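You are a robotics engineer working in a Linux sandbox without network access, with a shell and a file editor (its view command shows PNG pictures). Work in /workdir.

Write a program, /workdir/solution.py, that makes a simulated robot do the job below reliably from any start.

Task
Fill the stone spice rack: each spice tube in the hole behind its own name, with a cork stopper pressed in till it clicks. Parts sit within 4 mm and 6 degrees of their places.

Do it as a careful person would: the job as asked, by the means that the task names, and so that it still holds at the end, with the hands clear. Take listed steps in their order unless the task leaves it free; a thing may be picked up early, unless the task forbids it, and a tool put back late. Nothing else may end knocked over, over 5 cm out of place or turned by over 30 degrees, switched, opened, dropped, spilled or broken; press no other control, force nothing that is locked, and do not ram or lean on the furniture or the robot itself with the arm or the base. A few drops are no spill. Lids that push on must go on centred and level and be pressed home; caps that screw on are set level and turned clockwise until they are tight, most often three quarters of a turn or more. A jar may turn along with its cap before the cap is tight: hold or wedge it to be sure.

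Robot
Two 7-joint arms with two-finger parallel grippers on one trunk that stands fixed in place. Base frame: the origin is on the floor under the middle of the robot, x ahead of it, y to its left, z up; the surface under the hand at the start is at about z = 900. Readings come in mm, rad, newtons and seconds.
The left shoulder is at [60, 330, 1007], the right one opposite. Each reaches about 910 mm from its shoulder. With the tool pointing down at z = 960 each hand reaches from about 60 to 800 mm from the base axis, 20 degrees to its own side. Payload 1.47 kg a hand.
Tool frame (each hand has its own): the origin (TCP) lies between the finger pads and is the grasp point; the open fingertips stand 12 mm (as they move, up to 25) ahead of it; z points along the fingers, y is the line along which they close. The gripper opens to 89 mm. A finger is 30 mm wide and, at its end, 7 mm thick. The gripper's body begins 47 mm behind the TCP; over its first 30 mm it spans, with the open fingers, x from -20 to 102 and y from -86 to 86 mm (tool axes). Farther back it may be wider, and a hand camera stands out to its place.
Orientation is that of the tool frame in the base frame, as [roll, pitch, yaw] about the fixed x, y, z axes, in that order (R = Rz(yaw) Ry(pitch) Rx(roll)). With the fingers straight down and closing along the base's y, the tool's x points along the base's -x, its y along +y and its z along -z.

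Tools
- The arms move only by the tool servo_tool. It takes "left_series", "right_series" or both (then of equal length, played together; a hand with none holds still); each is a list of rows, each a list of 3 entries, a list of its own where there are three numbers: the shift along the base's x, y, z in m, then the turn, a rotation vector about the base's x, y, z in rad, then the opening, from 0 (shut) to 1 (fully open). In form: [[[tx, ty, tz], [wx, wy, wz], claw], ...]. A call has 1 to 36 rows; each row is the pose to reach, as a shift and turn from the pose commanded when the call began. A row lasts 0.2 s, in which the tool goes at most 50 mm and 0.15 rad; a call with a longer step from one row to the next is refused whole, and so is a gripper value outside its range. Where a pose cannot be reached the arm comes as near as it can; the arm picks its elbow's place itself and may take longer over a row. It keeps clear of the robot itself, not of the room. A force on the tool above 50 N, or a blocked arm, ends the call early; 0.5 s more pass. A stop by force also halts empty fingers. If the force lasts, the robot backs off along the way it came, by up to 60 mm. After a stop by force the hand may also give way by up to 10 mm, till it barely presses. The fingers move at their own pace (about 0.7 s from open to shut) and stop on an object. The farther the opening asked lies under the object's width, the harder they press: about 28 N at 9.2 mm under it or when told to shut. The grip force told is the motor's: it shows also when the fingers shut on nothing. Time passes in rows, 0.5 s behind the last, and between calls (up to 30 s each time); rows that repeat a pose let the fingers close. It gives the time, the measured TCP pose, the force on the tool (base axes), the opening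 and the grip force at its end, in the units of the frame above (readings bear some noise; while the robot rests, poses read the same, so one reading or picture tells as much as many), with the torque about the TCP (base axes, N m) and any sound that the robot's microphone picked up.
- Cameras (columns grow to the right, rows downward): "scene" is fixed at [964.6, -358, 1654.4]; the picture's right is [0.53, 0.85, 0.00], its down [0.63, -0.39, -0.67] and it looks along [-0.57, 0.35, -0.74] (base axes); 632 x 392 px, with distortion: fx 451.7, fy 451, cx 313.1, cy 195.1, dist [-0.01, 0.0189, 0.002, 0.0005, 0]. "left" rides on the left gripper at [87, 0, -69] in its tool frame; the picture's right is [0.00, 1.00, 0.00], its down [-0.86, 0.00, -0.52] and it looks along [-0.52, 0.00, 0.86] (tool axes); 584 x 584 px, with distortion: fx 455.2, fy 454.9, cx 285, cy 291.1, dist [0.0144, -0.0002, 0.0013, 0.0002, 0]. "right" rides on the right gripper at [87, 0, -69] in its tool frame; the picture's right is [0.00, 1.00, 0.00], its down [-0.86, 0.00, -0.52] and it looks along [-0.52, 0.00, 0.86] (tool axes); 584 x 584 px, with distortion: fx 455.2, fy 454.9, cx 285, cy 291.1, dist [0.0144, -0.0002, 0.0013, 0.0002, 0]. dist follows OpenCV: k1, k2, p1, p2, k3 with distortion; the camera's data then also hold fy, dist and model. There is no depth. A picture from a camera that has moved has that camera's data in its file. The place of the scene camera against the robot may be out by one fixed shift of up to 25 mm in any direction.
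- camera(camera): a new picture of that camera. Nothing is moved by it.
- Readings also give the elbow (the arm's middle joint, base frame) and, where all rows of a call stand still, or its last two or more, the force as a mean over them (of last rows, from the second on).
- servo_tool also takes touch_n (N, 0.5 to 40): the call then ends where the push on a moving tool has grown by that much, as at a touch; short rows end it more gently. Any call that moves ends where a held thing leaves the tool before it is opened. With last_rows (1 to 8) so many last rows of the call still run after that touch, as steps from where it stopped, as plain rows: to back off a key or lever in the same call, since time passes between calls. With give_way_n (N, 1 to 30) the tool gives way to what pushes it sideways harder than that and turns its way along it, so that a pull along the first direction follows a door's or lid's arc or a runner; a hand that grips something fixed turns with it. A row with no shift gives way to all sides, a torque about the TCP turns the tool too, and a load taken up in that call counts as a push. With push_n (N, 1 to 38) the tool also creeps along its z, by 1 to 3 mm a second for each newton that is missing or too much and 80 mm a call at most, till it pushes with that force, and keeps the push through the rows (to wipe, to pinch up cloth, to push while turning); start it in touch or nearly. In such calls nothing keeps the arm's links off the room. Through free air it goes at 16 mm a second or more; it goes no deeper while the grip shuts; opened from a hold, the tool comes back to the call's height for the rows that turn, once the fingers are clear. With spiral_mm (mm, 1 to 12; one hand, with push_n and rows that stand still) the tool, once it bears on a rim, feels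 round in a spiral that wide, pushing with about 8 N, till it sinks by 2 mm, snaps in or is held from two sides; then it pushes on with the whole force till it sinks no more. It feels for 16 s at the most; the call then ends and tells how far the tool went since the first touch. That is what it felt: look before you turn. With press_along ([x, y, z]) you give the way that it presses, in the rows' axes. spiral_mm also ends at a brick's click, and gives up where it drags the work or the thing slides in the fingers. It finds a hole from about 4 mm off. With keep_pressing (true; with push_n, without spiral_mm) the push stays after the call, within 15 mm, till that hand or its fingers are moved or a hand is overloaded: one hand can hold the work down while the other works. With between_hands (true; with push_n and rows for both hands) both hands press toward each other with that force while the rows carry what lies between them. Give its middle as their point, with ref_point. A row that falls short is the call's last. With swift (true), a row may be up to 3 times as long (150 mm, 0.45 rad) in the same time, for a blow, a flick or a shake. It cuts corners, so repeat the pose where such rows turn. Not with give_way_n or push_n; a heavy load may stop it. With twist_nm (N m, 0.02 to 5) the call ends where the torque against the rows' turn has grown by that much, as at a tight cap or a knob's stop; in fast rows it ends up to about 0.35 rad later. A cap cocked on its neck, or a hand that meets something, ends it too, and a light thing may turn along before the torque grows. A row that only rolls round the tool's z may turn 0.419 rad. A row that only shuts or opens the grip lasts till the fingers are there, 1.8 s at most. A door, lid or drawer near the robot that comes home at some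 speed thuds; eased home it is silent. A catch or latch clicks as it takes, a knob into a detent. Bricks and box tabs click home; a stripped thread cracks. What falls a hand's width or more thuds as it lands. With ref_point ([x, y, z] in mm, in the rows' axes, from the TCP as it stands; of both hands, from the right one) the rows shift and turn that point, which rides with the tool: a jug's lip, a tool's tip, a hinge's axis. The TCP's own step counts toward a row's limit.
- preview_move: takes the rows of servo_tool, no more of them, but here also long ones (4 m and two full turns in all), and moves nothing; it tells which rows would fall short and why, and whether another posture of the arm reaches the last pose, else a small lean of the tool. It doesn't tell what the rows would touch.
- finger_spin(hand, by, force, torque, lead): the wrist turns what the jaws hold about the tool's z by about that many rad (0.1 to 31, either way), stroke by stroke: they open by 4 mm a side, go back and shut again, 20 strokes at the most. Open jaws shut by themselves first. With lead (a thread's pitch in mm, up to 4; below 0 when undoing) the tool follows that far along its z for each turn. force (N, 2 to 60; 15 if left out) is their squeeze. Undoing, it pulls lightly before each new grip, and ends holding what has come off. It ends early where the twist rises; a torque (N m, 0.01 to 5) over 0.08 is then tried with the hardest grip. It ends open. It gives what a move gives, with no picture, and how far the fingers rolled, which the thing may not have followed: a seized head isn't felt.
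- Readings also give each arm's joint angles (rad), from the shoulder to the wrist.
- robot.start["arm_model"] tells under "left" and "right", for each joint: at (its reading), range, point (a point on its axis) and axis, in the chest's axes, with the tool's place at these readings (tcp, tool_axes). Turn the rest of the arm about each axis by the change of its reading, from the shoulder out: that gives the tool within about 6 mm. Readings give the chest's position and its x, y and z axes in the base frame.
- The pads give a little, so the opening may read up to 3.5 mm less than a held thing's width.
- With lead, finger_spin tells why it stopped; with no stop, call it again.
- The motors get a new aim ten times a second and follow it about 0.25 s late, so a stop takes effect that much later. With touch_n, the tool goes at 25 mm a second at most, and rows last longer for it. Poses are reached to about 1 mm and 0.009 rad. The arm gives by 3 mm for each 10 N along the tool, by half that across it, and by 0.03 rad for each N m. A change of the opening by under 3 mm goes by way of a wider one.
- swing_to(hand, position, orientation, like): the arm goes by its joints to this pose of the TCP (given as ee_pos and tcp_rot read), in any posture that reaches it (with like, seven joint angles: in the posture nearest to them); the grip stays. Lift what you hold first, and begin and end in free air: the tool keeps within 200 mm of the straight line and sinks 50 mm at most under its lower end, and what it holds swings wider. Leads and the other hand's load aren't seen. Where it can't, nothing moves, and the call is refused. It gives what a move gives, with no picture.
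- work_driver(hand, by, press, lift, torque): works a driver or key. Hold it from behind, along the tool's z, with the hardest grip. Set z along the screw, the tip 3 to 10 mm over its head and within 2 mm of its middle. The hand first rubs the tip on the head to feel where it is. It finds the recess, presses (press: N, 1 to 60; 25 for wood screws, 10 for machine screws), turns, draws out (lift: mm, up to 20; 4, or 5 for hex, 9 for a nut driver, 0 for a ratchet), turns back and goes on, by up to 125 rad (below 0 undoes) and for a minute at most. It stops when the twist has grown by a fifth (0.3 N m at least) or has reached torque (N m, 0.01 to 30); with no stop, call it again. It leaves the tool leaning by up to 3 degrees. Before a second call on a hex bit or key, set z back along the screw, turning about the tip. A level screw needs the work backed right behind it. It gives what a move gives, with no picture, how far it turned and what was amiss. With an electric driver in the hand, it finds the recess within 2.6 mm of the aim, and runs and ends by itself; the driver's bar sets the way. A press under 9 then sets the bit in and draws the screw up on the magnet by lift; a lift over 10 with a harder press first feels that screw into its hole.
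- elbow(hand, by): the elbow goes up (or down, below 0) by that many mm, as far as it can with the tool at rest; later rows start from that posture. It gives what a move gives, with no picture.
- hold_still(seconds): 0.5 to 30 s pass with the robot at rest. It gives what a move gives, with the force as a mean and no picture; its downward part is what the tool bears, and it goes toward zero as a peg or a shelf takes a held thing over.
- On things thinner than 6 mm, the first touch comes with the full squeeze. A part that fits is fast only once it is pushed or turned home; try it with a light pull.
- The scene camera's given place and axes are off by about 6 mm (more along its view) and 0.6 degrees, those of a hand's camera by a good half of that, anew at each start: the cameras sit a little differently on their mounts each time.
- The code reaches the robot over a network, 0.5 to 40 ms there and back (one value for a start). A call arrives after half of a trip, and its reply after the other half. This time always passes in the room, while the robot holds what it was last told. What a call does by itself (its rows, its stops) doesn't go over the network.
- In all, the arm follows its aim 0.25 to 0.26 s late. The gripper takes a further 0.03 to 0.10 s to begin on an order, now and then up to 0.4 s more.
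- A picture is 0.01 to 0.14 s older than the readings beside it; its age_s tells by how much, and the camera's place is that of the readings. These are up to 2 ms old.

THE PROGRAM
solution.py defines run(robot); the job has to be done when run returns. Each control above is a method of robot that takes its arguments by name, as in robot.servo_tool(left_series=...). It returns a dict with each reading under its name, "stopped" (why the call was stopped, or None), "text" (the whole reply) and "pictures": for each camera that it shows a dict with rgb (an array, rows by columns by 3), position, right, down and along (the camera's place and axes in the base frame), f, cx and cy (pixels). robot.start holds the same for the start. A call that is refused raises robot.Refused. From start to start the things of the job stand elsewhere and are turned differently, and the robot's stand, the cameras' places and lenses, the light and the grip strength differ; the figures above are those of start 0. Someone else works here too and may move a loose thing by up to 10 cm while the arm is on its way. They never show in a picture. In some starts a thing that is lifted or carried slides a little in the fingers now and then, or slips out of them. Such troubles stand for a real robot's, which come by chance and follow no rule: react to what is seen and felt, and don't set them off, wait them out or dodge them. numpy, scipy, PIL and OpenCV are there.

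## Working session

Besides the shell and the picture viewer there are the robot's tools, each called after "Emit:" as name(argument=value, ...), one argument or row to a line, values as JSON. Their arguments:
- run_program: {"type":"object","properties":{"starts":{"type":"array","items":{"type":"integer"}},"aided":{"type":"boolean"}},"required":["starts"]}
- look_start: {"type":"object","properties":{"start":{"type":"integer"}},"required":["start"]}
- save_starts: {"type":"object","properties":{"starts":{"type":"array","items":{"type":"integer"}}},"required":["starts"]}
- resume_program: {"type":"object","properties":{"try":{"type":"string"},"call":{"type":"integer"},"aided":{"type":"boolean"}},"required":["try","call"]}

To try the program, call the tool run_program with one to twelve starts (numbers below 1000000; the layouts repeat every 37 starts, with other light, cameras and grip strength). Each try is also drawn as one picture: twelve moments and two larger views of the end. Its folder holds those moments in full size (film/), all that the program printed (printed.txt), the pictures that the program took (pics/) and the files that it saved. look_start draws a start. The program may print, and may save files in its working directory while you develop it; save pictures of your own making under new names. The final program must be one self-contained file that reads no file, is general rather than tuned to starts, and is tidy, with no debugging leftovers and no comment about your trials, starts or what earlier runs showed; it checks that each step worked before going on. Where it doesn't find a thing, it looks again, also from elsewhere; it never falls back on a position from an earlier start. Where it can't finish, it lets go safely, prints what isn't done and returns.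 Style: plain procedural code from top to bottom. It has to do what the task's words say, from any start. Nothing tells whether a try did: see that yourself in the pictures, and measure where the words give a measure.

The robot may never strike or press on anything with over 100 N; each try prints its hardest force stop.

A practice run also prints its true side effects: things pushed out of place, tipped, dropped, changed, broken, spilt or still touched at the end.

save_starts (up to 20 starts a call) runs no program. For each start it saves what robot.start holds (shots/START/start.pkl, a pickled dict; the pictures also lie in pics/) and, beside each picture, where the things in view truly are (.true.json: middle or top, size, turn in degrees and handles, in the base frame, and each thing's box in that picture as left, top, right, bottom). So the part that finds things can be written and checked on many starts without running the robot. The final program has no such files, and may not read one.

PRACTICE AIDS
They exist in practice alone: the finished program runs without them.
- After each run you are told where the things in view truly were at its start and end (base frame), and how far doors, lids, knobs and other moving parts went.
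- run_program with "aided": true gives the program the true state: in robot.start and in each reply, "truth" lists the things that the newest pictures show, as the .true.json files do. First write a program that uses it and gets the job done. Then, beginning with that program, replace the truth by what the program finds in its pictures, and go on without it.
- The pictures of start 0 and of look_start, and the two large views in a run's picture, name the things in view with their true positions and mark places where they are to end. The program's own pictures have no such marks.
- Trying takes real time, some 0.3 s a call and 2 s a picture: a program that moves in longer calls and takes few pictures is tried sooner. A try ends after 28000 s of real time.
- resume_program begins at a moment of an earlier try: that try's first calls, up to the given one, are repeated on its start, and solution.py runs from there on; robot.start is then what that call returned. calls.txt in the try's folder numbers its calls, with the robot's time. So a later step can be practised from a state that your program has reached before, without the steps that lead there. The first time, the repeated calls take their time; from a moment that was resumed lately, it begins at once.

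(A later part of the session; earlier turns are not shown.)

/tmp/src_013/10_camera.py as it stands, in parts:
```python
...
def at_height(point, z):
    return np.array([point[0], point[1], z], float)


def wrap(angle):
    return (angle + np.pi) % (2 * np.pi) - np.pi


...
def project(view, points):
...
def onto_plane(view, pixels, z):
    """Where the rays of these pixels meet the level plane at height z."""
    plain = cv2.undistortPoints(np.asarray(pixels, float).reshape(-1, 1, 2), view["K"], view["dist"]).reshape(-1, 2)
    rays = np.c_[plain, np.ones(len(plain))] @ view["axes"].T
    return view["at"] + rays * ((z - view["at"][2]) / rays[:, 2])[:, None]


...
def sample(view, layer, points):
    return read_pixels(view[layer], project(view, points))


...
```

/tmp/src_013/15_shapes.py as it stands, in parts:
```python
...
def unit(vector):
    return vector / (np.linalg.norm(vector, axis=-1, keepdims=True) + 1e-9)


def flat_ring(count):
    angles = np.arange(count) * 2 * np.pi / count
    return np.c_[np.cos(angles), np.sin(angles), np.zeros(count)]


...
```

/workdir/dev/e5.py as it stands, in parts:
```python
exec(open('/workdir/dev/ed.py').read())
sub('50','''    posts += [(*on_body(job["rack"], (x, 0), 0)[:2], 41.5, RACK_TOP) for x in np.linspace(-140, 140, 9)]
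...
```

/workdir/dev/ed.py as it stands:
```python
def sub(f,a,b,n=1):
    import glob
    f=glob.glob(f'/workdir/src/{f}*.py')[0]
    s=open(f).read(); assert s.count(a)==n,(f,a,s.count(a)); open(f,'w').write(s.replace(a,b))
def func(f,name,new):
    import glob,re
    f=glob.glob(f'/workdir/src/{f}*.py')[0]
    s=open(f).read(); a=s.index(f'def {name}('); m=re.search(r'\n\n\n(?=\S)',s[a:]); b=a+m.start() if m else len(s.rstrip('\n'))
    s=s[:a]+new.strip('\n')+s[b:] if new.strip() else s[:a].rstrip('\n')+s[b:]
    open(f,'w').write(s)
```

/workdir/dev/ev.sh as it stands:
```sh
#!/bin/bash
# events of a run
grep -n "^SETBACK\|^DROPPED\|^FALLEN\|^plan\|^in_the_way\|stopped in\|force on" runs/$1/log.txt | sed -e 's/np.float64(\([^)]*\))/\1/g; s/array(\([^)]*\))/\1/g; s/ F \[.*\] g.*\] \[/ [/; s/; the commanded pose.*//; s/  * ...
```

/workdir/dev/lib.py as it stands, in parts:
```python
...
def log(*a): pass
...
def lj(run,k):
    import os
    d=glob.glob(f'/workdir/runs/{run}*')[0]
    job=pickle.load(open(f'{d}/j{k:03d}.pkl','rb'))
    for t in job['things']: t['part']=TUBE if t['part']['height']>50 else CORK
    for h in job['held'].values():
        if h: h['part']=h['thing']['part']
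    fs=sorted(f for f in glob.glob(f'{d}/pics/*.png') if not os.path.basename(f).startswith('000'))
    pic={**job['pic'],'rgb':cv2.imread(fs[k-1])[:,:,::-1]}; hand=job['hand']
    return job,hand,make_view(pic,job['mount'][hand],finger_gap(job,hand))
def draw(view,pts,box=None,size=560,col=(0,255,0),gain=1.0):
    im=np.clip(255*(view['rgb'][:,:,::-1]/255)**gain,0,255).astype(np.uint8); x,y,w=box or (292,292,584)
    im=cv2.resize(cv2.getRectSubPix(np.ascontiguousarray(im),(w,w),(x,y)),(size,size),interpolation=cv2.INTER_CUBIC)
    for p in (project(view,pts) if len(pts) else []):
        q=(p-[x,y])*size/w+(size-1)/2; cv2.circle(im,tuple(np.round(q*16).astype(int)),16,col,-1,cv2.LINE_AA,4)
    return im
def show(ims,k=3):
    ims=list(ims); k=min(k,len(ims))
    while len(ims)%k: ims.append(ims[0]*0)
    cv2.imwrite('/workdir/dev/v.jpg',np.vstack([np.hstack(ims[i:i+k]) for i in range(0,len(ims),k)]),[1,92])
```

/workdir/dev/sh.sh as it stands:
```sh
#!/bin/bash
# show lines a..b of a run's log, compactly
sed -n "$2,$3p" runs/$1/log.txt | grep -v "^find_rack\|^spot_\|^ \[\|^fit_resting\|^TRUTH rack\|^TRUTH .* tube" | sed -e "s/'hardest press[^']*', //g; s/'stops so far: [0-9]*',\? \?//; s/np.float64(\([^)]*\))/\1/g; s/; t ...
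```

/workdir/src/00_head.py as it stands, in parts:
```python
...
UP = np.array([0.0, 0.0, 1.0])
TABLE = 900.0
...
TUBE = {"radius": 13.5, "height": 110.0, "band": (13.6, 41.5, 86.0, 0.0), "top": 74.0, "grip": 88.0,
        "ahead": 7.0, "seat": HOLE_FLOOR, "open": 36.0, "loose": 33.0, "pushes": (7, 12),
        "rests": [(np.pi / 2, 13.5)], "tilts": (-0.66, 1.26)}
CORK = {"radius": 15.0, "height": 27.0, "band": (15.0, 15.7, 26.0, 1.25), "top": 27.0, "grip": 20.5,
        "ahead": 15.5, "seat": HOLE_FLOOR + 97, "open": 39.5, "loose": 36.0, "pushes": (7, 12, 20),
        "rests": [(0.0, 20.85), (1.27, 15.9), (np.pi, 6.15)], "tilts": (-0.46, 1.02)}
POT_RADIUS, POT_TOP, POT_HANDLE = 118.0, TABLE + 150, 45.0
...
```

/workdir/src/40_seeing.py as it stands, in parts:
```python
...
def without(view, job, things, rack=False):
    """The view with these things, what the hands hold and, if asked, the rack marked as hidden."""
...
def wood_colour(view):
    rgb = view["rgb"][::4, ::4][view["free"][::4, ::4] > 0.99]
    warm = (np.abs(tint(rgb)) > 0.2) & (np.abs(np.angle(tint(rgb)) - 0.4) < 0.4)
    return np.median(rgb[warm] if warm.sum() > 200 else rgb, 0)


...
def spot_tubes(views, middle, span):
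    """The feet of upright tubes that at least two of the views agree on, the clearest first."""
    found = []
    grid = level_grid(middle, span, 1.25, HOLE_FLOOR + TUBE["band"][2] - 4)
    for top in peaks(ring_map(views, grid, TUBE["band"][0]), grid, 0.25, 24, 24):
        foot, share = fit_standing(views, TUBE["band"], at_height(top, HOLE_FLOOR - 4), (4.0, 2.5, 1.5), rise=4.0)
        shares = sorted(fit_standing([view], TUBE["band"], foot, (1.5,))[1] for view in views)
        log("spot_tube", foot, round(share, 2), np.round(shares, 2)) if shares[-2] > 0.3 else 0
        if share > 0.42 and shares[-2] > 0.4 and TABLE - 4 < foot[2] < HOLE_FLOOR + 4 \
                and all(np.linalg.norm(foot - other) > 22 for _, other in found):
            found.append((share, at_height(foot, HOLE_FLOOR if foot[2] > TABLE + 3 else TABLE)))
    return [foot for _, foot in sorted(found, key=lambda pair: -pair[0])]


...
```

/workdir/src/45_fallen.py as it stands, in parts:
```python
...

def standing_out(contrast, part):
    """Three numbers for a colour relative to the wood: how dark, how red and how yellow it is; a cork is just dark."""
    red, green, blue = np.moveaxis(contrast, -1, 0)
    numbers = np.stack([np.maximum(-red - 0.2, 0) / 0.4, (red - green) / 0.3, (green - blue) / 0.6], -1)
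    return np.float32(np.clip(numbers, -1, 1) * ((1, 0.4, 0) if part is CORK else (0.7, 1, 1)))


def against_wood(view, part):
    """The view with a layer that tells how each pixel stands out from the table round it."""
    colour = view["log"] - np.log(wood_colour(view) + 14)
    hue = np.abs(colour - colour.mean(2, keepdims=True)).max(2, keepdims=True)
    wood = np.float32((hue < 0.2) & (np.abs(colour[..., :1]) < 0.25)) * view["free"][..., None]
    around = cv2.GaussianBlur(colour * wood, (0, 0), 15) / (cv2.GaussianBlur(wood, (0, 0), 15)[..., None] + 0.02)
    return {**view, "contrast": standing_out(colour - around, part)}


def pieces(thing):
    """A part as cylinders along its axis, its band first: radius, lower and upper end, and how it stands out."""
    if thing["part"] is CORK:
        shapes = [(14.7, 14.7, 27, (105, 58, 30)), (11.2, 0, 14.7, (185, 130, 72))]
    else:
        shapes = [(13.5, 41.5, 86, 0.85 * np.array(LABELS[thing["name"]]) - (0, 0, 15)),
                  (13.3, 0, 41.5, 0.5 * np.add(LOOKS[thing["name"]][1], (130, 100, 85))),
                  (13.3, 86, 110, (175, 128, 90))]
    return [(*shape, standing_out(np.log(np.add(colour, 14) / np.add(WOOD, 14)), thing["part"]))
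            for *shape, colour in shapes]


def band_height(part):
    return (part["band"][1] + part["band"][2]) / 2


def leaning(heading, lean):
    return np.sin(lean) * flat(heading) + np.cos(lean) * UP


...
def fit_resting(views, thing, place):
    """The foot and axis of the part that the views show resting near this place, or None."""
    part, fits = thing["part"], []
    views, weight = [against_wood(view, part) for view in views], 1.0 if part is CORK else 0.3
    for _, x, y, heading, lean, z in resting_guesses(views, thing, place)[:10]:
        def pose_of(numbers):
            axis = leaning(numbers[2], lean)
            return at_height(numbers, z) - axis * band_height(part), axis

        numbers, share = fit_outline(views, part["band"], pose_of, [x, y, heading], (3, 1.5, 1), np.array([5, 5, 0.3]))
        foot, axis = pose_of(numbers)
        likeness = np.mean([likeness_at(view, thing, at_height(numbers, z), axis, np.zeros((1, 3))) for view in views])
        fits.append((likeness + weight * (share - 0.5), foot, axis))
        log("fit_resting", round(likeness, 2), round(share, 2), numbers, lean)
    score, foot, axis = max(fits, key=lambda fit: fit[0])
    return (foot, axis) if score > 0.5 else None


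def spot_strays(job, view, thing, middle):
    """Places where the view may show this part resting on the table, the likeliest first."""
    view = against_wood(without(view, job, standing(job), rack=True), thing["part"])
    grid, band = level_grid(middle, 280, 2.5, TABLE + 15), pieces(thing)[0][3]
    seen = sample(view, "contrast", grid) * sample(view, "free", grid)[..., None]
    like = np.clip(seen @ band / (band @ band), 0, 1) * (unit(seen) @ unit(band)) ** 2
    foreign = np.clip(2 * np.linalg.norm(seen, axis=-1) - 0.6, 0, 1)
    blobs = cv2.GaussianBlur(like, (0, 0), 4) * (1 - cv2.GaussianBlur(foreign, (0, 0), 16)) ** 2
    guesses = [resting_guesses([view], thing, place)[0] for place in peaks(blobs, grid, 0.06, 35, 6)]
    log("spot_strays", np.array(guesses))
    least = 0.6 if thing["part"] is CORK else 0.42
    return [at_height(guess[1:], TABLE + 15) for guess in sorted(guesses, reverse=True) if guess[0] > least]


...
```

```bash
cd /workdir && python - <<'EOF'
import pickle,numpy as np
np.set_printoptions(suppress=True,precision=2,linewidth=200)
R=pickle.load(open('/tmp/rows.pkl','rb'))
n=0
for a,b in zip(R,R[1:]):
    if b[2]=='elbow' and a[3]==b[3]:
        n+=1
        if n%4==0: print(b[0],b[1],b[3][0],'side %.0f -> %.0f'%(a[8],b[8]),'fwd %.0f -> %.0f'%(a[9],b[9]),'bear %.0f'%b[10],a[7][:3],b[7][:3])
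print(n)
# first flips
for run in ('012_start3','012_start5','014_start104'):
    L=[r for r in R if r[0]==run and r[3]=='left']
    k=next(i for i,r in enumerate(L) if abs(r[7][2])>1.6)
    for r in L[max(k-4,0):k+1]: print(r[0],r[1],r[2],r[4].round(),r[5].round(),r[7][:4],'side %.0f fwd %.0f bear %.0f'%r[8:])
EOF
```

```text
011_start18 56 r side -172 -> -55 fwd 50 -> -17 bear 4 [-1.5  0.7  2.2] [-2.3  0.3  2.5]
011_start18 305 r side -174 -> -62 fwd -89 -> -125 bear -1 [-2.2  0.8  2.5] [-2.8  0.7  2.9]
011_start8 45 l side -129 -> -72 fwd -56 -> -77 bear -5 [-0.8 -0.6  0.6] [-0.5 -0.5  0.4]
012_start1 150 l side -155 -> -43 fwd 75 -> 45 bear -32 [-1.2 -0.6  1.4] [-0.9 -0.2  1.3]
012_start22 60 l side -185 -> -32 fwd 40 -> -5 bear -27 [-1.1 -0.7  1.2] [-0.1 -0.2  0.4]
012_start3 71 l side -127 -> -22 fwd 80 -> 59 bear -13 [-1.5 -0.5  1.4] [-1.5 -0.1  1.6]
012_start33 52 l side -134 -> -7 fwd -55 -> -82 bear -6 [-0.8 -0.6  0.6] [ 0.1 -0.5  0. ]
012_start35 139 l side 134 -> 45 fwd -13 -> -40 bear -15 [ 1.4 -0.6 -0.8] [ 0.8 -0.4 -0.4]
012_start35 377 r side 140 -> 58 fwd -84 -> -102 bear -5 [ 2.2  0.7 -2.5] [ 2.7  0.6 -2.8]
012_start35 451 r side 140 -> 74 fwd -99 -> -126 bear 8 [ 2.5  0.8 -2.7] [ 2.8  0.7 -2.9]
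012_start5 158 l side -173 -> -46 fwd 129 -> 83 bear 2 [-2.  -0.8  1.4] [-2.1 -0.2  2. ]
014_start100 34 l side -134 -> -71 fwd -0 -> -16 bear -45 [-0.5 -0.6  1. ] [-0.1 -0.4  0.7]
014_start101 180 l side 115 -> 48 fwd 107 -> 93 bear -6 [-1.   0.5  1.5] [-0.8  0.2  1.1]
014_start101 442 r side -178 -> -64 fwd -34 -> -72 bear 6 [ 1.3 -0.8 -0.9] [ 0.7 -0.5 -0.3]
014_start102 506 r side 113 -> 33 fwd -96 -> -111 bear -2 [-0.7 -0.7  0.5] [-0.3 -0.6  0.2]
014_start104 163 l side 171 -> 23 fwd -19 -> -65 bear -5 [-1.8  0.7  2.4] [-2.8  0.4  3. ]
014_start109 618 r side -148 -> -14 fwd 178 -> 141 bear 6 [-0.8  0.9  1.5] [-0.1  0.3  0.3]
68
012_start3 62 servo [ 439.  315. 1217.] [ 0. 31.] [-0.5 -0.7  0.3  2.1] side -100 fwd -127 bear -4
012_start3 70 servo [ 550.  323. 1091.] [78. 25.] [-1.5 -0.5  1.4  1.7] side -127 fwd 80 bear -13
012_start3 71 elbow [ 550.  323. 1090.] [78. 25.] [-1.5 -0.1  1.6  1.7] side -22 fwd 59 bear -13
012_start3 72 servo [ 548.  324. 1058.] [78. 25.] [-1.4  0.   1.6  1.8] side 4 fwd 49 bear -13
012_start3 74 servo [ 549.  324. 1002.] [78. 25.] [-1.6 -0.1  1.7  2. ] side -29 fwd 58 bear -13
012_start5 153 servo [ 576.   84. 1091.] [-92.  31.] [-0.7  0.4  1.2  1.6] side 82 fwd 119 bear -13
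012_start5 154 servo [ 576.   84. 1091.] [-92.  31.] [-0.7  0.4  1.2  1.6] side 84 fwd 116 bear -13
012_start5 156 servo [ 586.  258. 1092.] [-8. 25.] [-1.3 -0.5  1.2  2. ] side -138 fwd 29 bear -8
012_start5 157 servo [ 593.  421. 1089.] [70. 19.] [-2.  -0.8  1.4  1.6] side -173 fwd 129 bear 2
012_start5 158 elbow [ 593.  422. 1089.] [70. 19.] [-2.1 -0.2  2.   1.6] side -46 fwd 83 bear 2
014_start104 135 servo [ 496.  278. 1056.] [-6. 37.] [-0.2 -0.6  0.3  2.6] side -59 fwd -112 bear -7
014_start104 137 servo [ 497.  280. 1001.] [-6. 37.] [-0.2 -0.5  0.3  2.7] side -45 fwd -92 bear -7
014_start104 138 servo [ 497.  280. 1001.] [-6. 37.] [-0.2 -0.5  0.3  2.7] side -46 fwd -90 bear -7
014_start104 140 servo [ 497.  282. 1140.] [-6. 37.] [-0.3 -0.6  0.3  2.3] side -61 fwd -119 bear -6
014_start104 141 servo [ 543. -142. 1142.] [-10.  38.] [-1.4 -0.5  2.   1.4] side -87 fwd 155 bear -53
```

```bash
cd /workdir && for r in 103 109; do dev/ev.sh 014_start$r 160 | grep -v "touch_n': \(3\|7\|12\)}" | awk -F: '{k=$2; if (k!=p && k!=pp) print; pp=p; p=k}' | grep -v "'cork', '\(right\|left\)', None\]" | head -30; echo; done; grep -h FALLEN runs/014_start10[12]/log.txt
```

```text
120:plan [5.78, 0.23, -1.36, 'cinnamon', 'left', [660., 140., 900.]]
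145:plan [1.31, 0.75, -0.1, 'cinnamon', 'left', None]
161:DROPPED cinnamon [ 515.7 -135.9 1202.6]
162:SETBACK a part slipped out of the fingers
218: #108 t154.5 servo l [ 402.2 -259.5 1204.4] [-60.3 36.7] ['stops so far: 1, the hardest at 59 N', 'stopped in row 3 (left hand): the force on the tool passe
407:plan [2.71, 0.54, -1.71, 'cloves', 'left', None]
444:plan [0.27, 0.54, -0.1, 'star anise', 'left', None]
486:plan [0.93, 0.44, -1.22, 'cardamom', 'left', None]
523:plan [0.11, 0.44, -0.31, 'orange peel', 'left', None]
552: #263 t425.0 servo l {'push_n': 8} [ 611.5 -52.7 1000.7] [-13.9 24.3] ['the left tool went since the first touch: [1.6, -0.8, -27.5]', 'stops so far: 1, the
562:plan [0.13, 0.44, -0.17, 'allspice', 'left', None]
599:plan [0.15, 0.44, -0.38, 'ginger', 'left', None]
628: #304 t485.9 servo l {'push_n': 8} [ 529. -54.3 1002.1] [-10. 23.9] ['the left tool went since the first touch: [1.3, 0.6, -27.7]', 'stops so far: 1, the ha
712:DROPPED cork [ 554.7 -184.8 1011.2]
713:SETBACK a part slipped out of the fingers
787:FALLEN cork [ 631.79 -146.7 913.5 ] [ 0. 0. -1.] ('cork stopper', [631.0, -147.0, 913.0], -49.0, 180)
788:plan [1.41, 'right', 0.38, 0.94, -1.4]
828:FALLEN cork [456.75 64.79 913.72] [ 0.43 -0.85 0.3 ] ('cork stopper', [457.0, 65.0, 914.0], 47.0, 73)
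829:plan [20.25, 'left', -1.11, 0.37, 0.0]
868:FALLEN cork [480.27 80.04 913.72] [ 0.9 -0.33 0.3 ] ('cork stopper', [481.0, 79.0, 914.0], 71.0, 73)
869:plan [22.42, 'left', -0.35, 0.31, 0.0]
908:FALLEN cork [473.03 56.55 913.72] [0.95 0.1 0.3 ] ('cork stopper', [473.0, 57.0, 914.0], 93.0, 73)
909:plan [20.19, 'right', 0.11, 0.31, 0.0]
925:plan [inf, 0.1, -0.73, 'cinnamon', 'left', None]
926:SETBACK no hand can get there
1183:SETBACK the fingers did not close on the part
1422:FALLEN cork [474.75 52.87 913.72] [0.86 0.43 0.3 ] ('cork stopper', [475.0, 54.0, 914.0], 113.0, 73)
1423:plan [4.51, 'left', 0.46, -0.26, 1.27]
1505:SETBACK a part slipped out of the fingers
1506: #723 t1192.9 servo r [ 487.7 -368.7 1093.3] [-6.7 25.4] ['stops so far: 1, the hardest at 59 N', 'stopped in row 1 (right hand): the held thing left the t

118:plan [0.42, 0.54, 1.43, 'ginger', 'right', None]
155:plan [11.26, 0.23, -1.22, 'allspice', 'left', [520., -20., 900.]]
172:DROPPED allspice [ 537.5 -47.6 1177.7]
173:SETBACK a part slipped out of the fingers
282:FALLEN allspice [ 547.69 -147.97 913.5 ] [-0.14 -0.99 0. ] ('allspice tube', [548.0, -147.0, 914.0], -8.0, 90)
283:plan [inf, 'left', -1.72, -0.42, 1.57]
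284:SETBACK no hand can get there
399:FALLEN allspice [ 547.98 -147.74 913.5 ] [-0.16 -0.99 0. ] ('allspice tube', [548.0, -147.0, 914.0], -8.0, 90)
400:plan [inf, 'left', -1.73, -0.42, 1.57]
401:SETBACK no hand can get there
514:FALLEN allspice [ 547.91 -147.88 913.5 ] [-0.14 -0.99 0. ] ('allspice tube', [548.0, -147.0, 914.0], -8.0, 90)
515:plan [inf, 'left', -1.71, -0.42, 1.57]
516:SETBACK no hand can get there
629:FALLEN allspice [ 547.77 -147.97 913.5 ] [-0.15 -0.99 0. ] ('allspice tube', [548.0, -147.0, 914.0], -8.0, 90)
630:plan [inf, 'left', -1.73, -0.42, 1.57]
631:SETBACK no hand can get there
716:plan [6.21, 0.75, 1.15, 'orange peel', 'left', None]
756:plan [3.75, 0.65, 0.17, 'cardamom', 'left', None]
794:plan [2.58, 0.65, -1.22, 'star anise', 'left', None]
835:plan [1.28, 0.54, -0.31, 'cloves', 'left', None]
872:plan [0.92, 0.54, -0.31, 'cinnamon', 'left', None]
961:SETBACK a part is no longer where it was
1057:FALLEN cork [557.56 231.9 913.5 ] [0. 0. 1.] ('cinnamon tube', [714.0, 49.0, 963.0], -171.0, 0)
1074:SETBACK the fingers did not close on the part
1111:FALLEN cork [ 570.9 -414.93 913.5 ] [0. 0. 1.] ('cork stopper', [571.0, -416.0, 913.0], 42.0, 0)
1179:DROPPED cork [ 617.4 -296.7 1029.7]
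1180:SETBACK a part slipped out of the fingers
1266:FALLEN cork [ 644.28 -270.22 913.5 ] [ 0. 0. -1.] ('cork stopper', [644.0, -271.0, 913.0], 9.0, 180)
1267:plan [1.4, 'right', 0.1, 0.94, -1.4]
1308:FALLEN cork [531.85 -28.08 913.72] [-0.8 0.52 0.3 ] ('cork stopper', [532.0, -29.0, 914.0], 113.0, 73)

FALLEN cork [ 661.95 -225.53  913.5 ] [ 0.  0. -1.] ('cork stopper', [663.0, -225.0, 913.0], 78.0, 180)
FALLEN cork [514.58 -95.8  913.72] [-0.94  0.19  0.3 ] ('cork stopper', [515.0, -96.0, 914.0], 94.0, 73)
FALLEN cork [ 562.84 -271.47  913.5 ] [ 0.  0. -1.] ('cork stopper', [563.0, -271.0, 913.0], -91.0, 180)
FALLEN cork [ 485.85 -119.72  913.72] [ 0.95 -0.12  0.3 ] ('cork stopper', [486.0, -120.0, 914.0], -92.0, 73)
FALLEN allspice [578.71 170.57 913.5 ] [0.73 0.68 0.  ] ('allspice tube', [579.0, 170.0, 914.0], 133.0, 90)
FALLEN allspice [497.6  134.53 913.5 ] [ 0.9  -0.44  0.  ] ('allspice tube', [491.0, 138.0, 913.0], 64.0, 90)
FALLEN cork [ 680.8  -169.9   913.72] [ 0.8  -0.52  0.3 ] ('cork stopper', [682.0, -170.0, 914.0], -125.0, 73)
FALLEN cork [517.55 115.68 913.72] [0.59 0.75 0.3 ] ('cork stopper', [518.0, 116.0, 914.0], -40.0, 73)
FALLEN cork [ 541.35 -143.65  913.72] [0.47 0.83 0.3 ] ('cork stopper', [542.0, -143.0, 914.0], -51.0, 73)
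```

```bash
cd /workdir && grep -n "^TRUTH cinnamon\|^spot_tube\|^find_tubes" runs/014_start103/log.txt | awk -F: '$1>700 && $1<790' | cut -c1-120| tail -14; dev/sh.sh 014_start103 1165 1183 150; echo; sed -n 225,407p runs/014_start103/log.txt | grep -A6 "^spot_strays" | grep -v "^  #\|^--\|PIC" | sed 's/spot_strays//; s/[][]//g' | awk '$1>0.3 && $1<1 {printf "%s (%d,%d); ",$1,$2,$3}'; echo; sed -n 225,407p runs/014_start103/log.txt | grep "^fit_resting" | sort -k2 -r | head -3;  sed -n 225,407p runs/014_start103/log.txt | grep PIC | awk '{printf "%s%s ",$2,substr($3,1,1)}'; for r in 100:671 104:862; do head -${r#*:} runs/014_start${r%:*}/log.txt | grep PIC | tail -1;  head -${r#*:} runs/014_start${r%:*}/log.txt | tail -11 | head -10 | sort -k2 -r | head -4; done
```

```text
732:spot_tube [480.02 240.39 842.92] 0.37 [0.48 0.55]
733:find_tubes 0 1 0
737:spot_tube [527.19  23.11 894.59] 0.31 [0.   0.35 0.44]
738:spot_tube [473.18 192.05 884.17] 0.39 [0.   0.4  0.56]
739:find_tubes 0 1 0
743:spot_tube [527.19  23.11 894.59] 0.31 [0.   0.35 0.44]
744:find_tubes 0 1 0
748:spot_tube [527.47   6.43 861.62] 0.42 [0.   0.38 0.43]
749:find_tubes 0 1 0
753:find_tubes 0 1 0
757:spot_tube [556.95 336.78 896.94] 0.43 [0.   0.41 0.67]
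758:spot_tube [535.03  10.62 899.79] 0.47 [0.   0.48 0.56]
759:find_tubes 1 1 1000.0
760:TRUTH cinnamon tube [535.03  10.62 900.  ] [116.03 226.62] 
next_hole [(0.12317499691679493, 2), (0.35245597871225404, 6)]
plan [0.31, 0.54, -0.59, 'cork', 'left', None]
 #564 l [476.8 61. 1093.4] [-34.2 31.1] F [0.3, -0.3, 0.0] g 39.3 el [13 336 1299] q [0.4 -0.3 0.2 2.2 0.1 0.7 -0.1] ['stops so far: 1, the hardest at
 #565 l T4 [477.6 59.2 1082.6] [-34.2 31.1] F [0.2, 0.0, 0.8] g 39.3 el [12 336 1304] q [0.4 -0.3 0.2 2.2 0.1 0.7 -0.1] ['stops so far: 1, the hardest
 PIC 145 left
refit None [-2.35 -0.46 -0. ] 0.5
TRUTH cork [479.3 55.96 900. ] [4.3 0.96] 
 #567 l T4 [474.1 60.3 988. ] [-33.7 30.9] F [0.5, -0.3, -0.2] g 39.3 el [36 325 1305] q [0.4 -0.2 0.2 2.5 0.1 0.4 -0.1] ['stops so far: 1, the hardes
 PIC 146 left
refit None [-0.94 -0.25 -0. ] 0.45
TRUTH cork [478.35 55.71 900. ] [3.35 0.71] 
 #569 l T4 [469.9 58.8 934. ] [-34. 30.9] F [-0.1, 0.6, 0.3] g 39.3 el [65 316 1305] q [0.4 -0.2 0.2 2.5 0.1 0.2 -0.1] ['stops so far: 1, the hardest 
 #570 l [469.9 58.9 934. ] [-34. 30.9] F [0.4, -0.8, -0.5] g 34.5 el [65 316 1305] q [0.4 -0.2 0.2 2.5 0.1 0.2 -0.1] ['stops so far: 1, the hardest at
 #571 l [469.9 58.9 934. ] [-34. 30.9] F [-0.7, 0.3, 0.1] g 39.7 el [65 316 1305] q [0.4 -0.2 0.2 2.5 0.1 0.2 -0.1] ['stops so far: 1, the hardest at 
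SETBACK the fingers did not close on the part

0.4 (420,-223); 0.45 (415,-222); 0.46 (770,-440); 0.48 (922,102); 0.46 (737,-435); 0.43 (930,-102); 0.36 (897,112); 0.38 (442,275); 0.5 (725,-432); 0.45 (745,-427); 0.6 (927,-107); 0.43 (910,-112); 0.51 (887,295); 0.55 (887,272); 0.33 (492,355); 0.49 (875,165); 0.47 (887,287); 0.43 (927,220); 0.47 (877,172); 0.39 (927,182); 0.39 (887,302); 
fit_resting 0.45 0.31 [ 420.27 -225.01    4.44] 1.5707963267948966
fit_resting 0.4 0.31 [ 418.65 -223.65    4.15] 1.5707963267948966
fit_resting 0.36 0.25 [ 419.91 -226.07    4.82] 1.5707963267948966
32r 33r 34r 35r 36r 37r 38r 39r 40r 41r 42r 43r 44l 45r 46r 47r 48r 49r 50l 51r 52l 53l   PIC 81 right cpu 75
fit_resting 0.71 0.38 [352.63  -3.27   3.51] 1.27
fit_resting 0.69 0.43 [354.31  -3.38   3.33] 1.27
fit_resting 0.69 0.35 [352.89  -4.44   2.88] 1.27
fit_resting 0.68 0.37 [351.32  -3.45   3.7 ] 1.27
  PIC 103 right cpu 95
fit_resting 0.87 0.45 [ 441.22 -390.48    4.54] 1.27
fit_resting 0.87 0.44 [ 441.32 -390.36    4.56] 1.27
fit_resting 0.85 0.49 [ 441.2  -389.84    4.46] 1.27
fit_resting 0.85 0.4 [ 442.04 -390.48    4.7 ] 1.27
```

```bash
cd /workdir && cat > dev/t31.py <<'EOF'
exec(open('/workdir/dev/lib.py').read())
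ims=[]
for run,ks,p,w in (('014_start100',(80,81),(350,-4,914),110),('014_start104',(102,103),(440,-393,914),110),('014_start103',(42,43),(419,-216,914),260)):
    for k in ks:
        job,h,v=lj(run,k); q=project(v,np.array(p,float)); ims.append(draw(v,[],(float(q[0]),float(q[1]),w),size=300))
show(ims,6)
EOF
python dev/t31.py; cat runs/01[234]*/log.txt | grep -B12 "^find_tubes 7 7" | grep "^spot_tube" | sed 's/[][]//g' | awk '$4>903 && $4<912 {print $5}' | sort -n | awk '{a[NR]=$1} END {print NR,a[1],a[2],a[3],a[int(NR*.03)],a[int(NR*.1)],a[int(NR*.5)]}'
```

```text
82 0.27 0.28 0.3 0.28 0.56 0.74
```

View /workdir/dev/v.jpg

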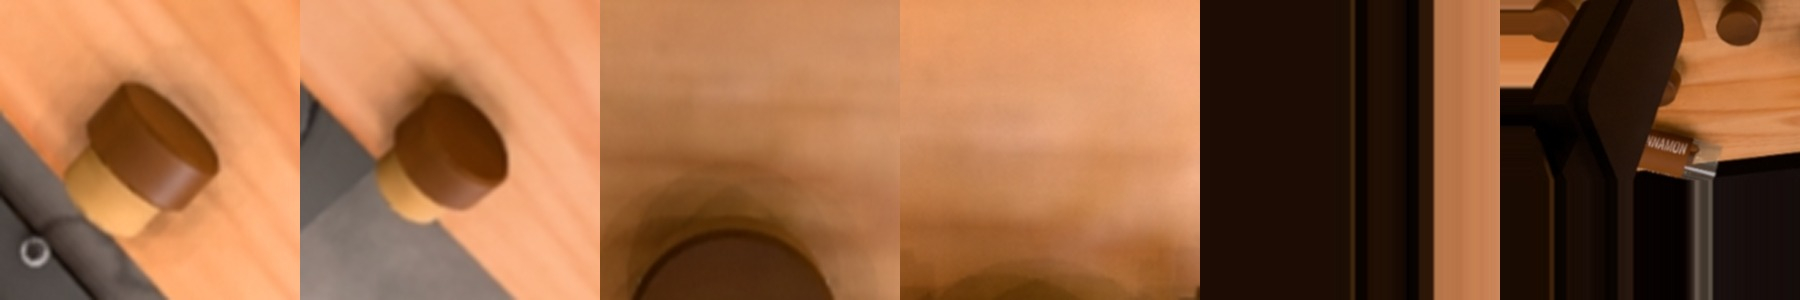

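```bash
cd /workdir && cat > dev/t32.py <<'EOF'
exec(open('/workdir/dev/lib.py').read())
import re,os
cases=[]
for f in sorted(glob.glob('/workdir/runs/01[4-9]*/log.txt')):
    run=f.split('/')[3]; pic=0
    for l in open(f):
        if l.startswith('  PIC'): pic=int(l.split()[1])
        if l.startswith('FALLEN'):
            a=[np.array(x.replace(',',' ').split(),float) for x in re.findall(r'\[([-\d., ]+)\]',l)]
            cases.append((run,pic,l.split(' [')[0][7:],a[0],a[1],a[2],int(l.strip(')\n').split()[-1])))
pickle.dump(cases,open('/tmp/cases.pkl','wb'))
ims=[]
for run,pic,name,c,ax,tc,tilt in cases:
    if name!='cork' or not 60<tilt<100: continue
    job,h,v=lj(run,pic-1); ok=np.linalg.norm(c-tc)<4
    if not ok: ax=ax*[-1,-1,1]
    up=unit(UP-ax*ax[2]); side=np.cross(ax,up); foot=tc-13.5*ax
    w=np.median(sample(v,'log',at_height(tc,900)+40*flat_ring(40)),0)
    plug=np.median(sample(v,'log',np.array([foot+ax*z+11*(up*np.cos(a)+side*np.sin(a)) for z in (2,4,6) for a in (-.6,-.3,0,.3,.6)])),0)-w
    head=np.median(sample(v,'log',np.array([foot+ax*z+15*(up*np.cos(a)+side*np.sin(a)) for z in (18,21,24) for a in (-.6,-.3,0,.3,.6)])),0)-w
    print(run,pic,ok,'plug',plug,'head',head)
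    q=project(v,tc); ims.append(draw(v,[],(float(q[0]),float(q[1]),110),size=200))
show(ims,7)
EOF
python dev/t32.py
```

```text
014_start100 81 False plug [-0.05  0.04 -0.07] head [-0.67 -0.78 -1.08]
014_start101 80 True plug [-0.12 -0.07 -0.14] head [-0.68 -0.84 -1.32]
014_start101 106 True plug [-0.16 -0.12 -0.27] head [-0.66 -0.8  -1.15]
014_start102 86 True plug [-0.18 -0.1  -0.19] head [-0.74 -0.85 -1.27]
014_start102 89 True plug [-0.09 -0.03 -0.11] head [-0.67 -0.77 -1.11]
014_start102 108 True plug [-0.    0.03 -0.02] head [-0.6  -0.78 -1.17]
014_start103 106 True plug [-0.17 -0.24 -0.52] head [-0.6  -0.89 -1.55]
014_start103 109 True plug [-0.11 -0.08 -0.25] head [-0.61 -0.76 -0.97]
014_start103 112 True plug [-0.06 -0.02 -0.13] head [-0.6  -0.72 -0.87]
014_start103 178 True plug [-0.04  0.02 -0.11] head [-0.55 -0.64 -0.67]
014_start103 200 True plug [-0.03  0.02 -0.08] head [-0.56 -0.67 -0.77]
014_start103 204 True plug [-0.03 -0.   -0.08] head [-0.56 -0.66 -0.77]
014_start103 208 True plug [-0.02  0.01 -0.1 ] head [-0.57 -0.68 -0.83]
014_start103 212 True plug [-0.02 -0.   -0.11] head [-0.56 -0.67 -0.78]
014_start103 216 True plug [-0.02  0.01 -0.09] head [-0.56 -0.68 -0.8 ]
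014_start103 220 True plug [-0.02  0.01 -0.08] head [-0.56 -0.66 -0.78]
014_start103 224 True plug [-0.01  0.03 -0.08] head [-0.56 -0.68 -0.8 ]
014_start104 78 True plug [0.02 0.31 0.53] head [-0.82 -1.12 -1.74]
014_start104 103 False plug [0.   0.   0.01] head [-0.12 -0.15 -0.26]
014_start109 166 True plug [-0.13 -0.11 -0.2 ] head [-0.75 -0.89 -1.33]
014_start109 185 True plug [-0.05  0.01 -0.03] head [-0.58 -0.74 -0.89]
014_start109 189 True plug [-0.05  0.02 -0.01] head [-0.58 -0.75 -0.92]
014_start109 193 True plug [-0.04  0.04  0.02] head [-0.6  -0.73 -0.93]
014_start109 197 True plug [-0.08  0.02 -0.02] head [-0.63 -0.73 -0.96]
014_start109 201 True plug [-0.05  0.04 -0.03] head [-0.58 -0.73 -0.94]
```

View /workdir/dev/v.jpg

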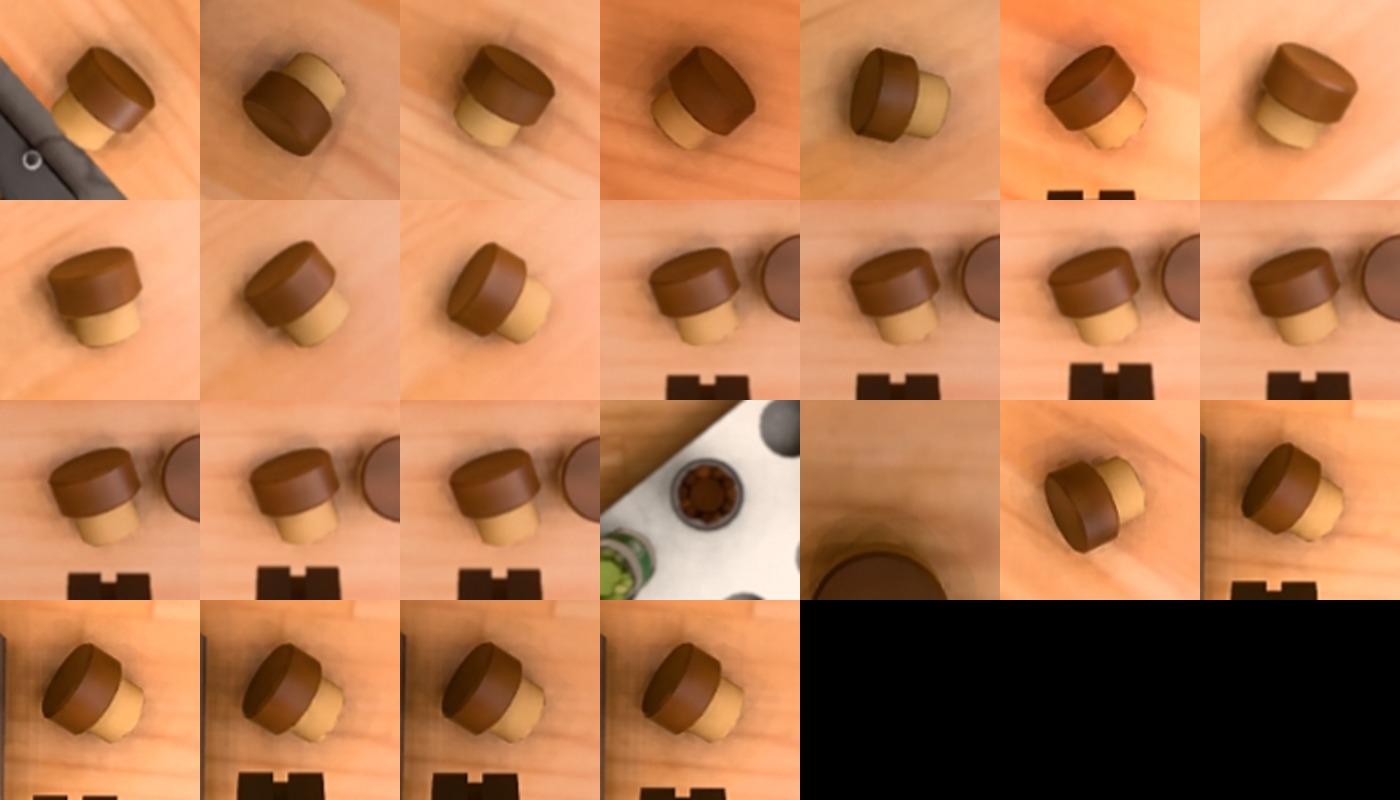

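```bash
cd /workdir && for r in 103 104 109; do echo $(ls runs/014_start$r/pics/*.png | wc -l) $(ls runs/014_start$r/j*.pkl | wc -l); done; cat > dev/e6.py <<'EOF'
exec(open('/workdir/dev/ed.py').read())
func('45','standing_out','''
def standing_out(contrast, part):
    """Three numbers for a colour relative to the wood: how dark it is, and the two hues that tell this part best."""
    red, green, blue = np.moveaxis(contrast, -1, 0)
    dark, reddish, yellowish = np.maximum(-red - 0.2, 0) / 0.4, (red - green) / 0.3, (green - blue) / 0.6
    tan = np.maximum(green - 0.6 * red - 0.4 * blue, 0) / 0.08 * (red > -0.35)
    numbers = np.clip(np.stack([dark, reddish, tan if part is CORK else yellowish], -1), -1, 1)
    return np.float32(numbers * ((1, 0.4, 0.7) if part is CORK else (0.7, 1, 1)))
''')
sub('45','[(14.7, 14.7, 27, (105, 58, 30)), (11.2, 0, 14.7, (185, 130, 72))]','[(14.7, 14.7, 27, (110, 59, 25)), (11.2, 0, 14.7, (202, 140, 75))]')
sub('00','[(0.0, 20.85), (1.27, 15.9), (np.pi, 6.15)]','[(0.0, 20.85), (1.27, 15.9), (np.pi / 2, 15.0), (np.pi, 6.15)]')
EOF
python dev/e6.py; cat > dev/t33.py <<'EOF'
exec(open('/workdir/dev/lib.py').read())
cv2.setNumThreads(1)
from multiprocessing import Pool
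def log(*a): LOG.append(a)
C=[(r,p,tc,t) for r,p,n,c,ax,tc,t in pickle.load(open('/tmp/cases.pkl','rb')) if n=='cork' and '104' not in r and not(r[-3:]=='103' and p>205) and not (r[-3:]=='109' and p>186)]
C=[(r,p,np.array([557.,232,913]) if tc[2]>950 else tc,-1 if tc[2]>950 else t) for r,p,tc,t in C]
for run in ('013_start46','013_start50','013_start40','013_start57'):
    for k in range(43,len(glob.glob(f'/workdir/runs/{run}/j*.pkl')),2):
        job,h,v=lj(run,k); mid=onto_plane(v,[[285,291]],914)[0]
        C+=[(run,k+1,np.array(t['centre'],float),t['tilt']) for t in job['truth'] if 'cork' in t['name'] and np.linalg.norm(mid[:2]-t['centre'][:2])<60 and t['centre'][2]<920]
def one(c):
    global LOG; LOG=[]
    run,pic,tc,tilt=c
    J=[lj(run,k) for k in (pic-1,pic)]; job=J[0][0]
    fit_resting([without(x[2],job,[],rack=True) for x in J],{'part':CORK},tc+[3,-4,0])
    L=sorted(LOG,key=lambda a:-a[1]-a[2]); b=L[0]; a=leaning(b[3][2],b[4]); c=b[3][:2]+a[:2]*(13.5-band_height(CORK))
    riv=[x for x in L if abs(x[4]-b[4])>0.5 or (0<x[4]<3 and abs(wrap(x[3][2]-b[3][2]))>0.6)]
    return f"{run[9:]}/{pic} t{tilt}>{np.degrees(b[4]):.0f} {b[1]:.2f}+{b[2]:.2f} e{np.linalg.norm(c-tc[:2]):.1f} r{riv[0][1]+riv[0][2] if riv else 0:.2f}"
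o=Pool(2).map(one,C)
for i in range(0,len(o),3): print(' | '.join(o[i:i+3]))
EOF
time python dev/t33.py
```

```text
227 224
250 247
204 201
100/74 t180>180 0.77+0.51 e0.6 r0.91 | 100/78 t180>180 0.76+0.48 e0.3 r0.89 | 100/81 t73>0 0.64+0.37 e8.3 r0.98
101/77 t180>180 0.78+0.46 e1.2 r0.94 | 101/80 t73>73 0.76+0.45 e0.5 r1.10 | 101/103 t180>180 0.77+0.50 e0.5 r0.97
101/106 t73>73 0.85+0.60 e0.3 r1.10 | 102/86 t73>73 0.86+0.57 e1.2 r1.07 | 102/89 t73>73 0.88+0.55 e0.6 r1.14
102/108 t73>73 0.87+0.61 e0.9 r1.18 | 103/103 t180>180 0.74+0.52 e0.9 r0.99 | 103/106 t73>73 0.81+0.59 e0.2 r1.05
103/109 t73>73 0.86+0.45 e1.0 r1.09 | 103/112 t73>73 0.86+0.57 e0.9 r0.98 | 103/178 t73>73 0.87+0.56 e0.8 r1.09
103/200 t73>73 0.77+0.53 e0.5 r1.04 | 103/204 t73>73 0.77+0.48 e0.1 r1.06 | 109/138 t-1>0 0.67+0.37 e0.6 r0.93
109/144 t0>0 0.91+0.83 e1.1 r1.08 | 109/163 t180>180 0.77+0.47 e0.9 r0.92 | 109/166 t73>73 0.80+0.48 e1.0 r1.08
109/185 t73>73 0.82+0.59 e1.3 r1.13 | 46/48 t180>180 0.79+0.52 e0.4 r0.90 | 46/50 t73>73 0.89+0.58 e0.9 r1.23
46/52 t73>73 0.85+0.60 e0.5 r1.12 | 46/54 t180>180 0.49+0.50 e0.6 r0.79 | 46/54 t0>0 0.81+0.67 e0.1 r0.99
50/48 t180>180 0.69+0.54 e0.5 r0.86 | 50/50 t0>0 0.68+0.79 e0.3 r0.91 | 50/50 t180>180 0.53+0.46 e0.4 r0.84
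50/52 t73>73 0.88+0.62 e0.6 r1.08 | 40/46 t180>180 0.76+0.52 e0.6 r0.91 | 57/46 t180>180 0.77+0.46 e1.0 r0.97
57/48 t0>0 0.87+0.71 e0.5 r1.06 | 57/48 t180>180 0.67+0.50 e1.2 r0.86
real	1m32.598s
user	2m22.534s
sys	0m1.523s
```

```bash
cd /workdir && sed -i "s/fs=sorted(f for f in glob.glob(f'{d}\/pics\/\*.png') if not os.path.basename(f).startswith('000'))/fs=sorted((f for f in glob.glob(f'{d}\/pics\/*.png') if not os.path.basename(f).startswith('000')),key=lambda f:int(os.path.basename(f).split('_')[0]))/" dev/lib.py && python - <<'EOF'
import glob,re,numpy as np
good=[];bad=[]
for f in sorted(glob.glob('/workdir/runs/01[34]*/log.txt')):
    spots=[]
    for l in open(f):
        a=[float(x) for x in re.findall(r'-?\d+\.?\d*',l)]
        if l.startswith('spot_tube'): spots.append(a)
        if re.match(r'TRUTH .* tube \[',l) and spots and len(a)==5:
            s=[x for x in spots if np.hypot(x[0]-a[0],x[1]-a[1])<3]
            if s: (good if np.hypot(a[3],a[4])<4 else bad).append(max((x[3],sorted(x[4:])[-2],x[2]) for x in s))
        if l.startswith('plan'): spots=[]
g=np.array(good); print(len(g),np.percentile(g,[0,2,5,10,50,100],axis=0).round(2).T); print(bad)
EOF
```

```text
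128 [[5.1000e-01 5.6000e-01 5.9000e-01 6.5000e-01 7.6000e-01 8.9000e-01]
 [4.8000e-01 5.2000e-01 5.5000e-01 6.0000e-01 7.4000e-01 8.9000e-01]
 [8.9777e+02 9.0120e+02 9.0573e+02 9.0610e+02 9.0710e+02 9.1066e+02]]
[(0.47, 0.48, 899.79)]
```

```bash
cd /workdir && cat > dev/e7.py <<'EOF'
exec(open('/workdir/dev/ed.py').read())
func('45','against_wood','''
def against_wood(view, part):
    """The view with a layer that tells how each pixel stands out from the table; what isn't table is hidden."""
    colour = view["log"] - np.log(wood_colour(view) + 14)
    foreign = np.abs(colour - colour.mean(2, keepdims=True)).max(2) > 0.2
    size = int(45 * view["K"][0, 0] / (view["at"][2] - TABLE)) | 1
    bulky = cv2.morphologyEx(np.uint8(foreign), cv2.MORPH_OPEN, cv2.getStructuringElement(cv2.MORPH_ELLIPSE, (size, size)))
    free = view["free"] * (1 - cv2.dilate(bulky, np.ones((5, 5))))
    wood = (free * ~foreign * (np.abs(colour[..., 0]) < 0.25))[..., None]
    around = cv2.GaussianBlur(colour * wood, (0, 0), 15) / (cv2.GaussianBlur(wood, (0, 0), 15)[..., None] + 0.02)
    return {**view, "free": free, "contrast": standing_out(colour - around, part)}
''')
sub('45','''    return (foot, axis) if score > 0.5 else None''','''    return (foot, axis) if score > (0.62 if part is CORK else 0.45) else None''')
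sub('40','if share > 0.42 and shares[-2] > 0.4','if share > 0.5 and shares[-2] > 0.4')
EOF
python dev/e7.py; python dev/t33.py | grep -o "[0-9]*/[0-9]* t[^|]*" | awk '{split($3,a,"+"); if (a[1]+a[2]<1.2 || substr($4,2)>2) print}' | paste - - -; python - <<'EOF'
exec(open('/workdir/dev/lib.py').read())
def log(*a): LOG.append(a)
for run,ks,name,p in (('014_start103',range(32,54),'cinnamon',(419,-216,914)),('013_start46',(45,),'ginger',(334,153,913)),('014_start104',(102,),None,(439,-396,915))):
    for k in ks:
        job,h,v=lj(run,k)
        if np.linalg.norm(onto_plane(v,[[285,291]],914)[0]-p)<40 and v['at'][2]<1200:
            LOG=[]; fit_resting([without(lj(run,j)[2],job,[],rack=True) for j in (k,k+1)],{'part':TUBE,'name':name} if name else {'part':CORK},np.array(p,float))
            for b in sorted(LOG,key=lambda a:-a[1]-(0.3 if name else 1)*a[2])[:2]:
                part=TUBE if name else CORK
                print(run,k,b[1:3],b[4],np.linalg.norm(b[3][:2]+leaning(b[3][2],b[4])[:2]*(part['height']/2-band_height(part))-p[:2]).round(1))
            break
EOF
cat runs/01[12]*/log.txt | grep -A1 "^refit None" | grep -B1 "^TRUTH" | grep "^refit" | awk '{print $NF}' | sort -n | awk '{a[NR]=$1} END {print NR,a[1],a[2],a[3],a[4],a[int(NR*.05)],a[int(NR*.5)]}'
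```

```text
100/81 t73>73 0.66+0.49 e2.0 r1.06	109/138 t-1>90 0.22+0.36 e18.3 r0.22	46/54 t180>180 0.49+0.50 e0.6 r0.79 
50/50 t180>180 0.53+0.46 e0.4 r0.84	57/48 t180>180 0.67+0.50 e1.2 r0.86	
013_start46 45 (np.float64(0.51), np.float64(0.59)) 1.5707963267948966 0.6
013_start46 45 (np.float64(0.5), np.float64(0.59)) 1.5707963267948966 0.5
196 0.61 0.68 0.7 0.7 0.76 0.88
```

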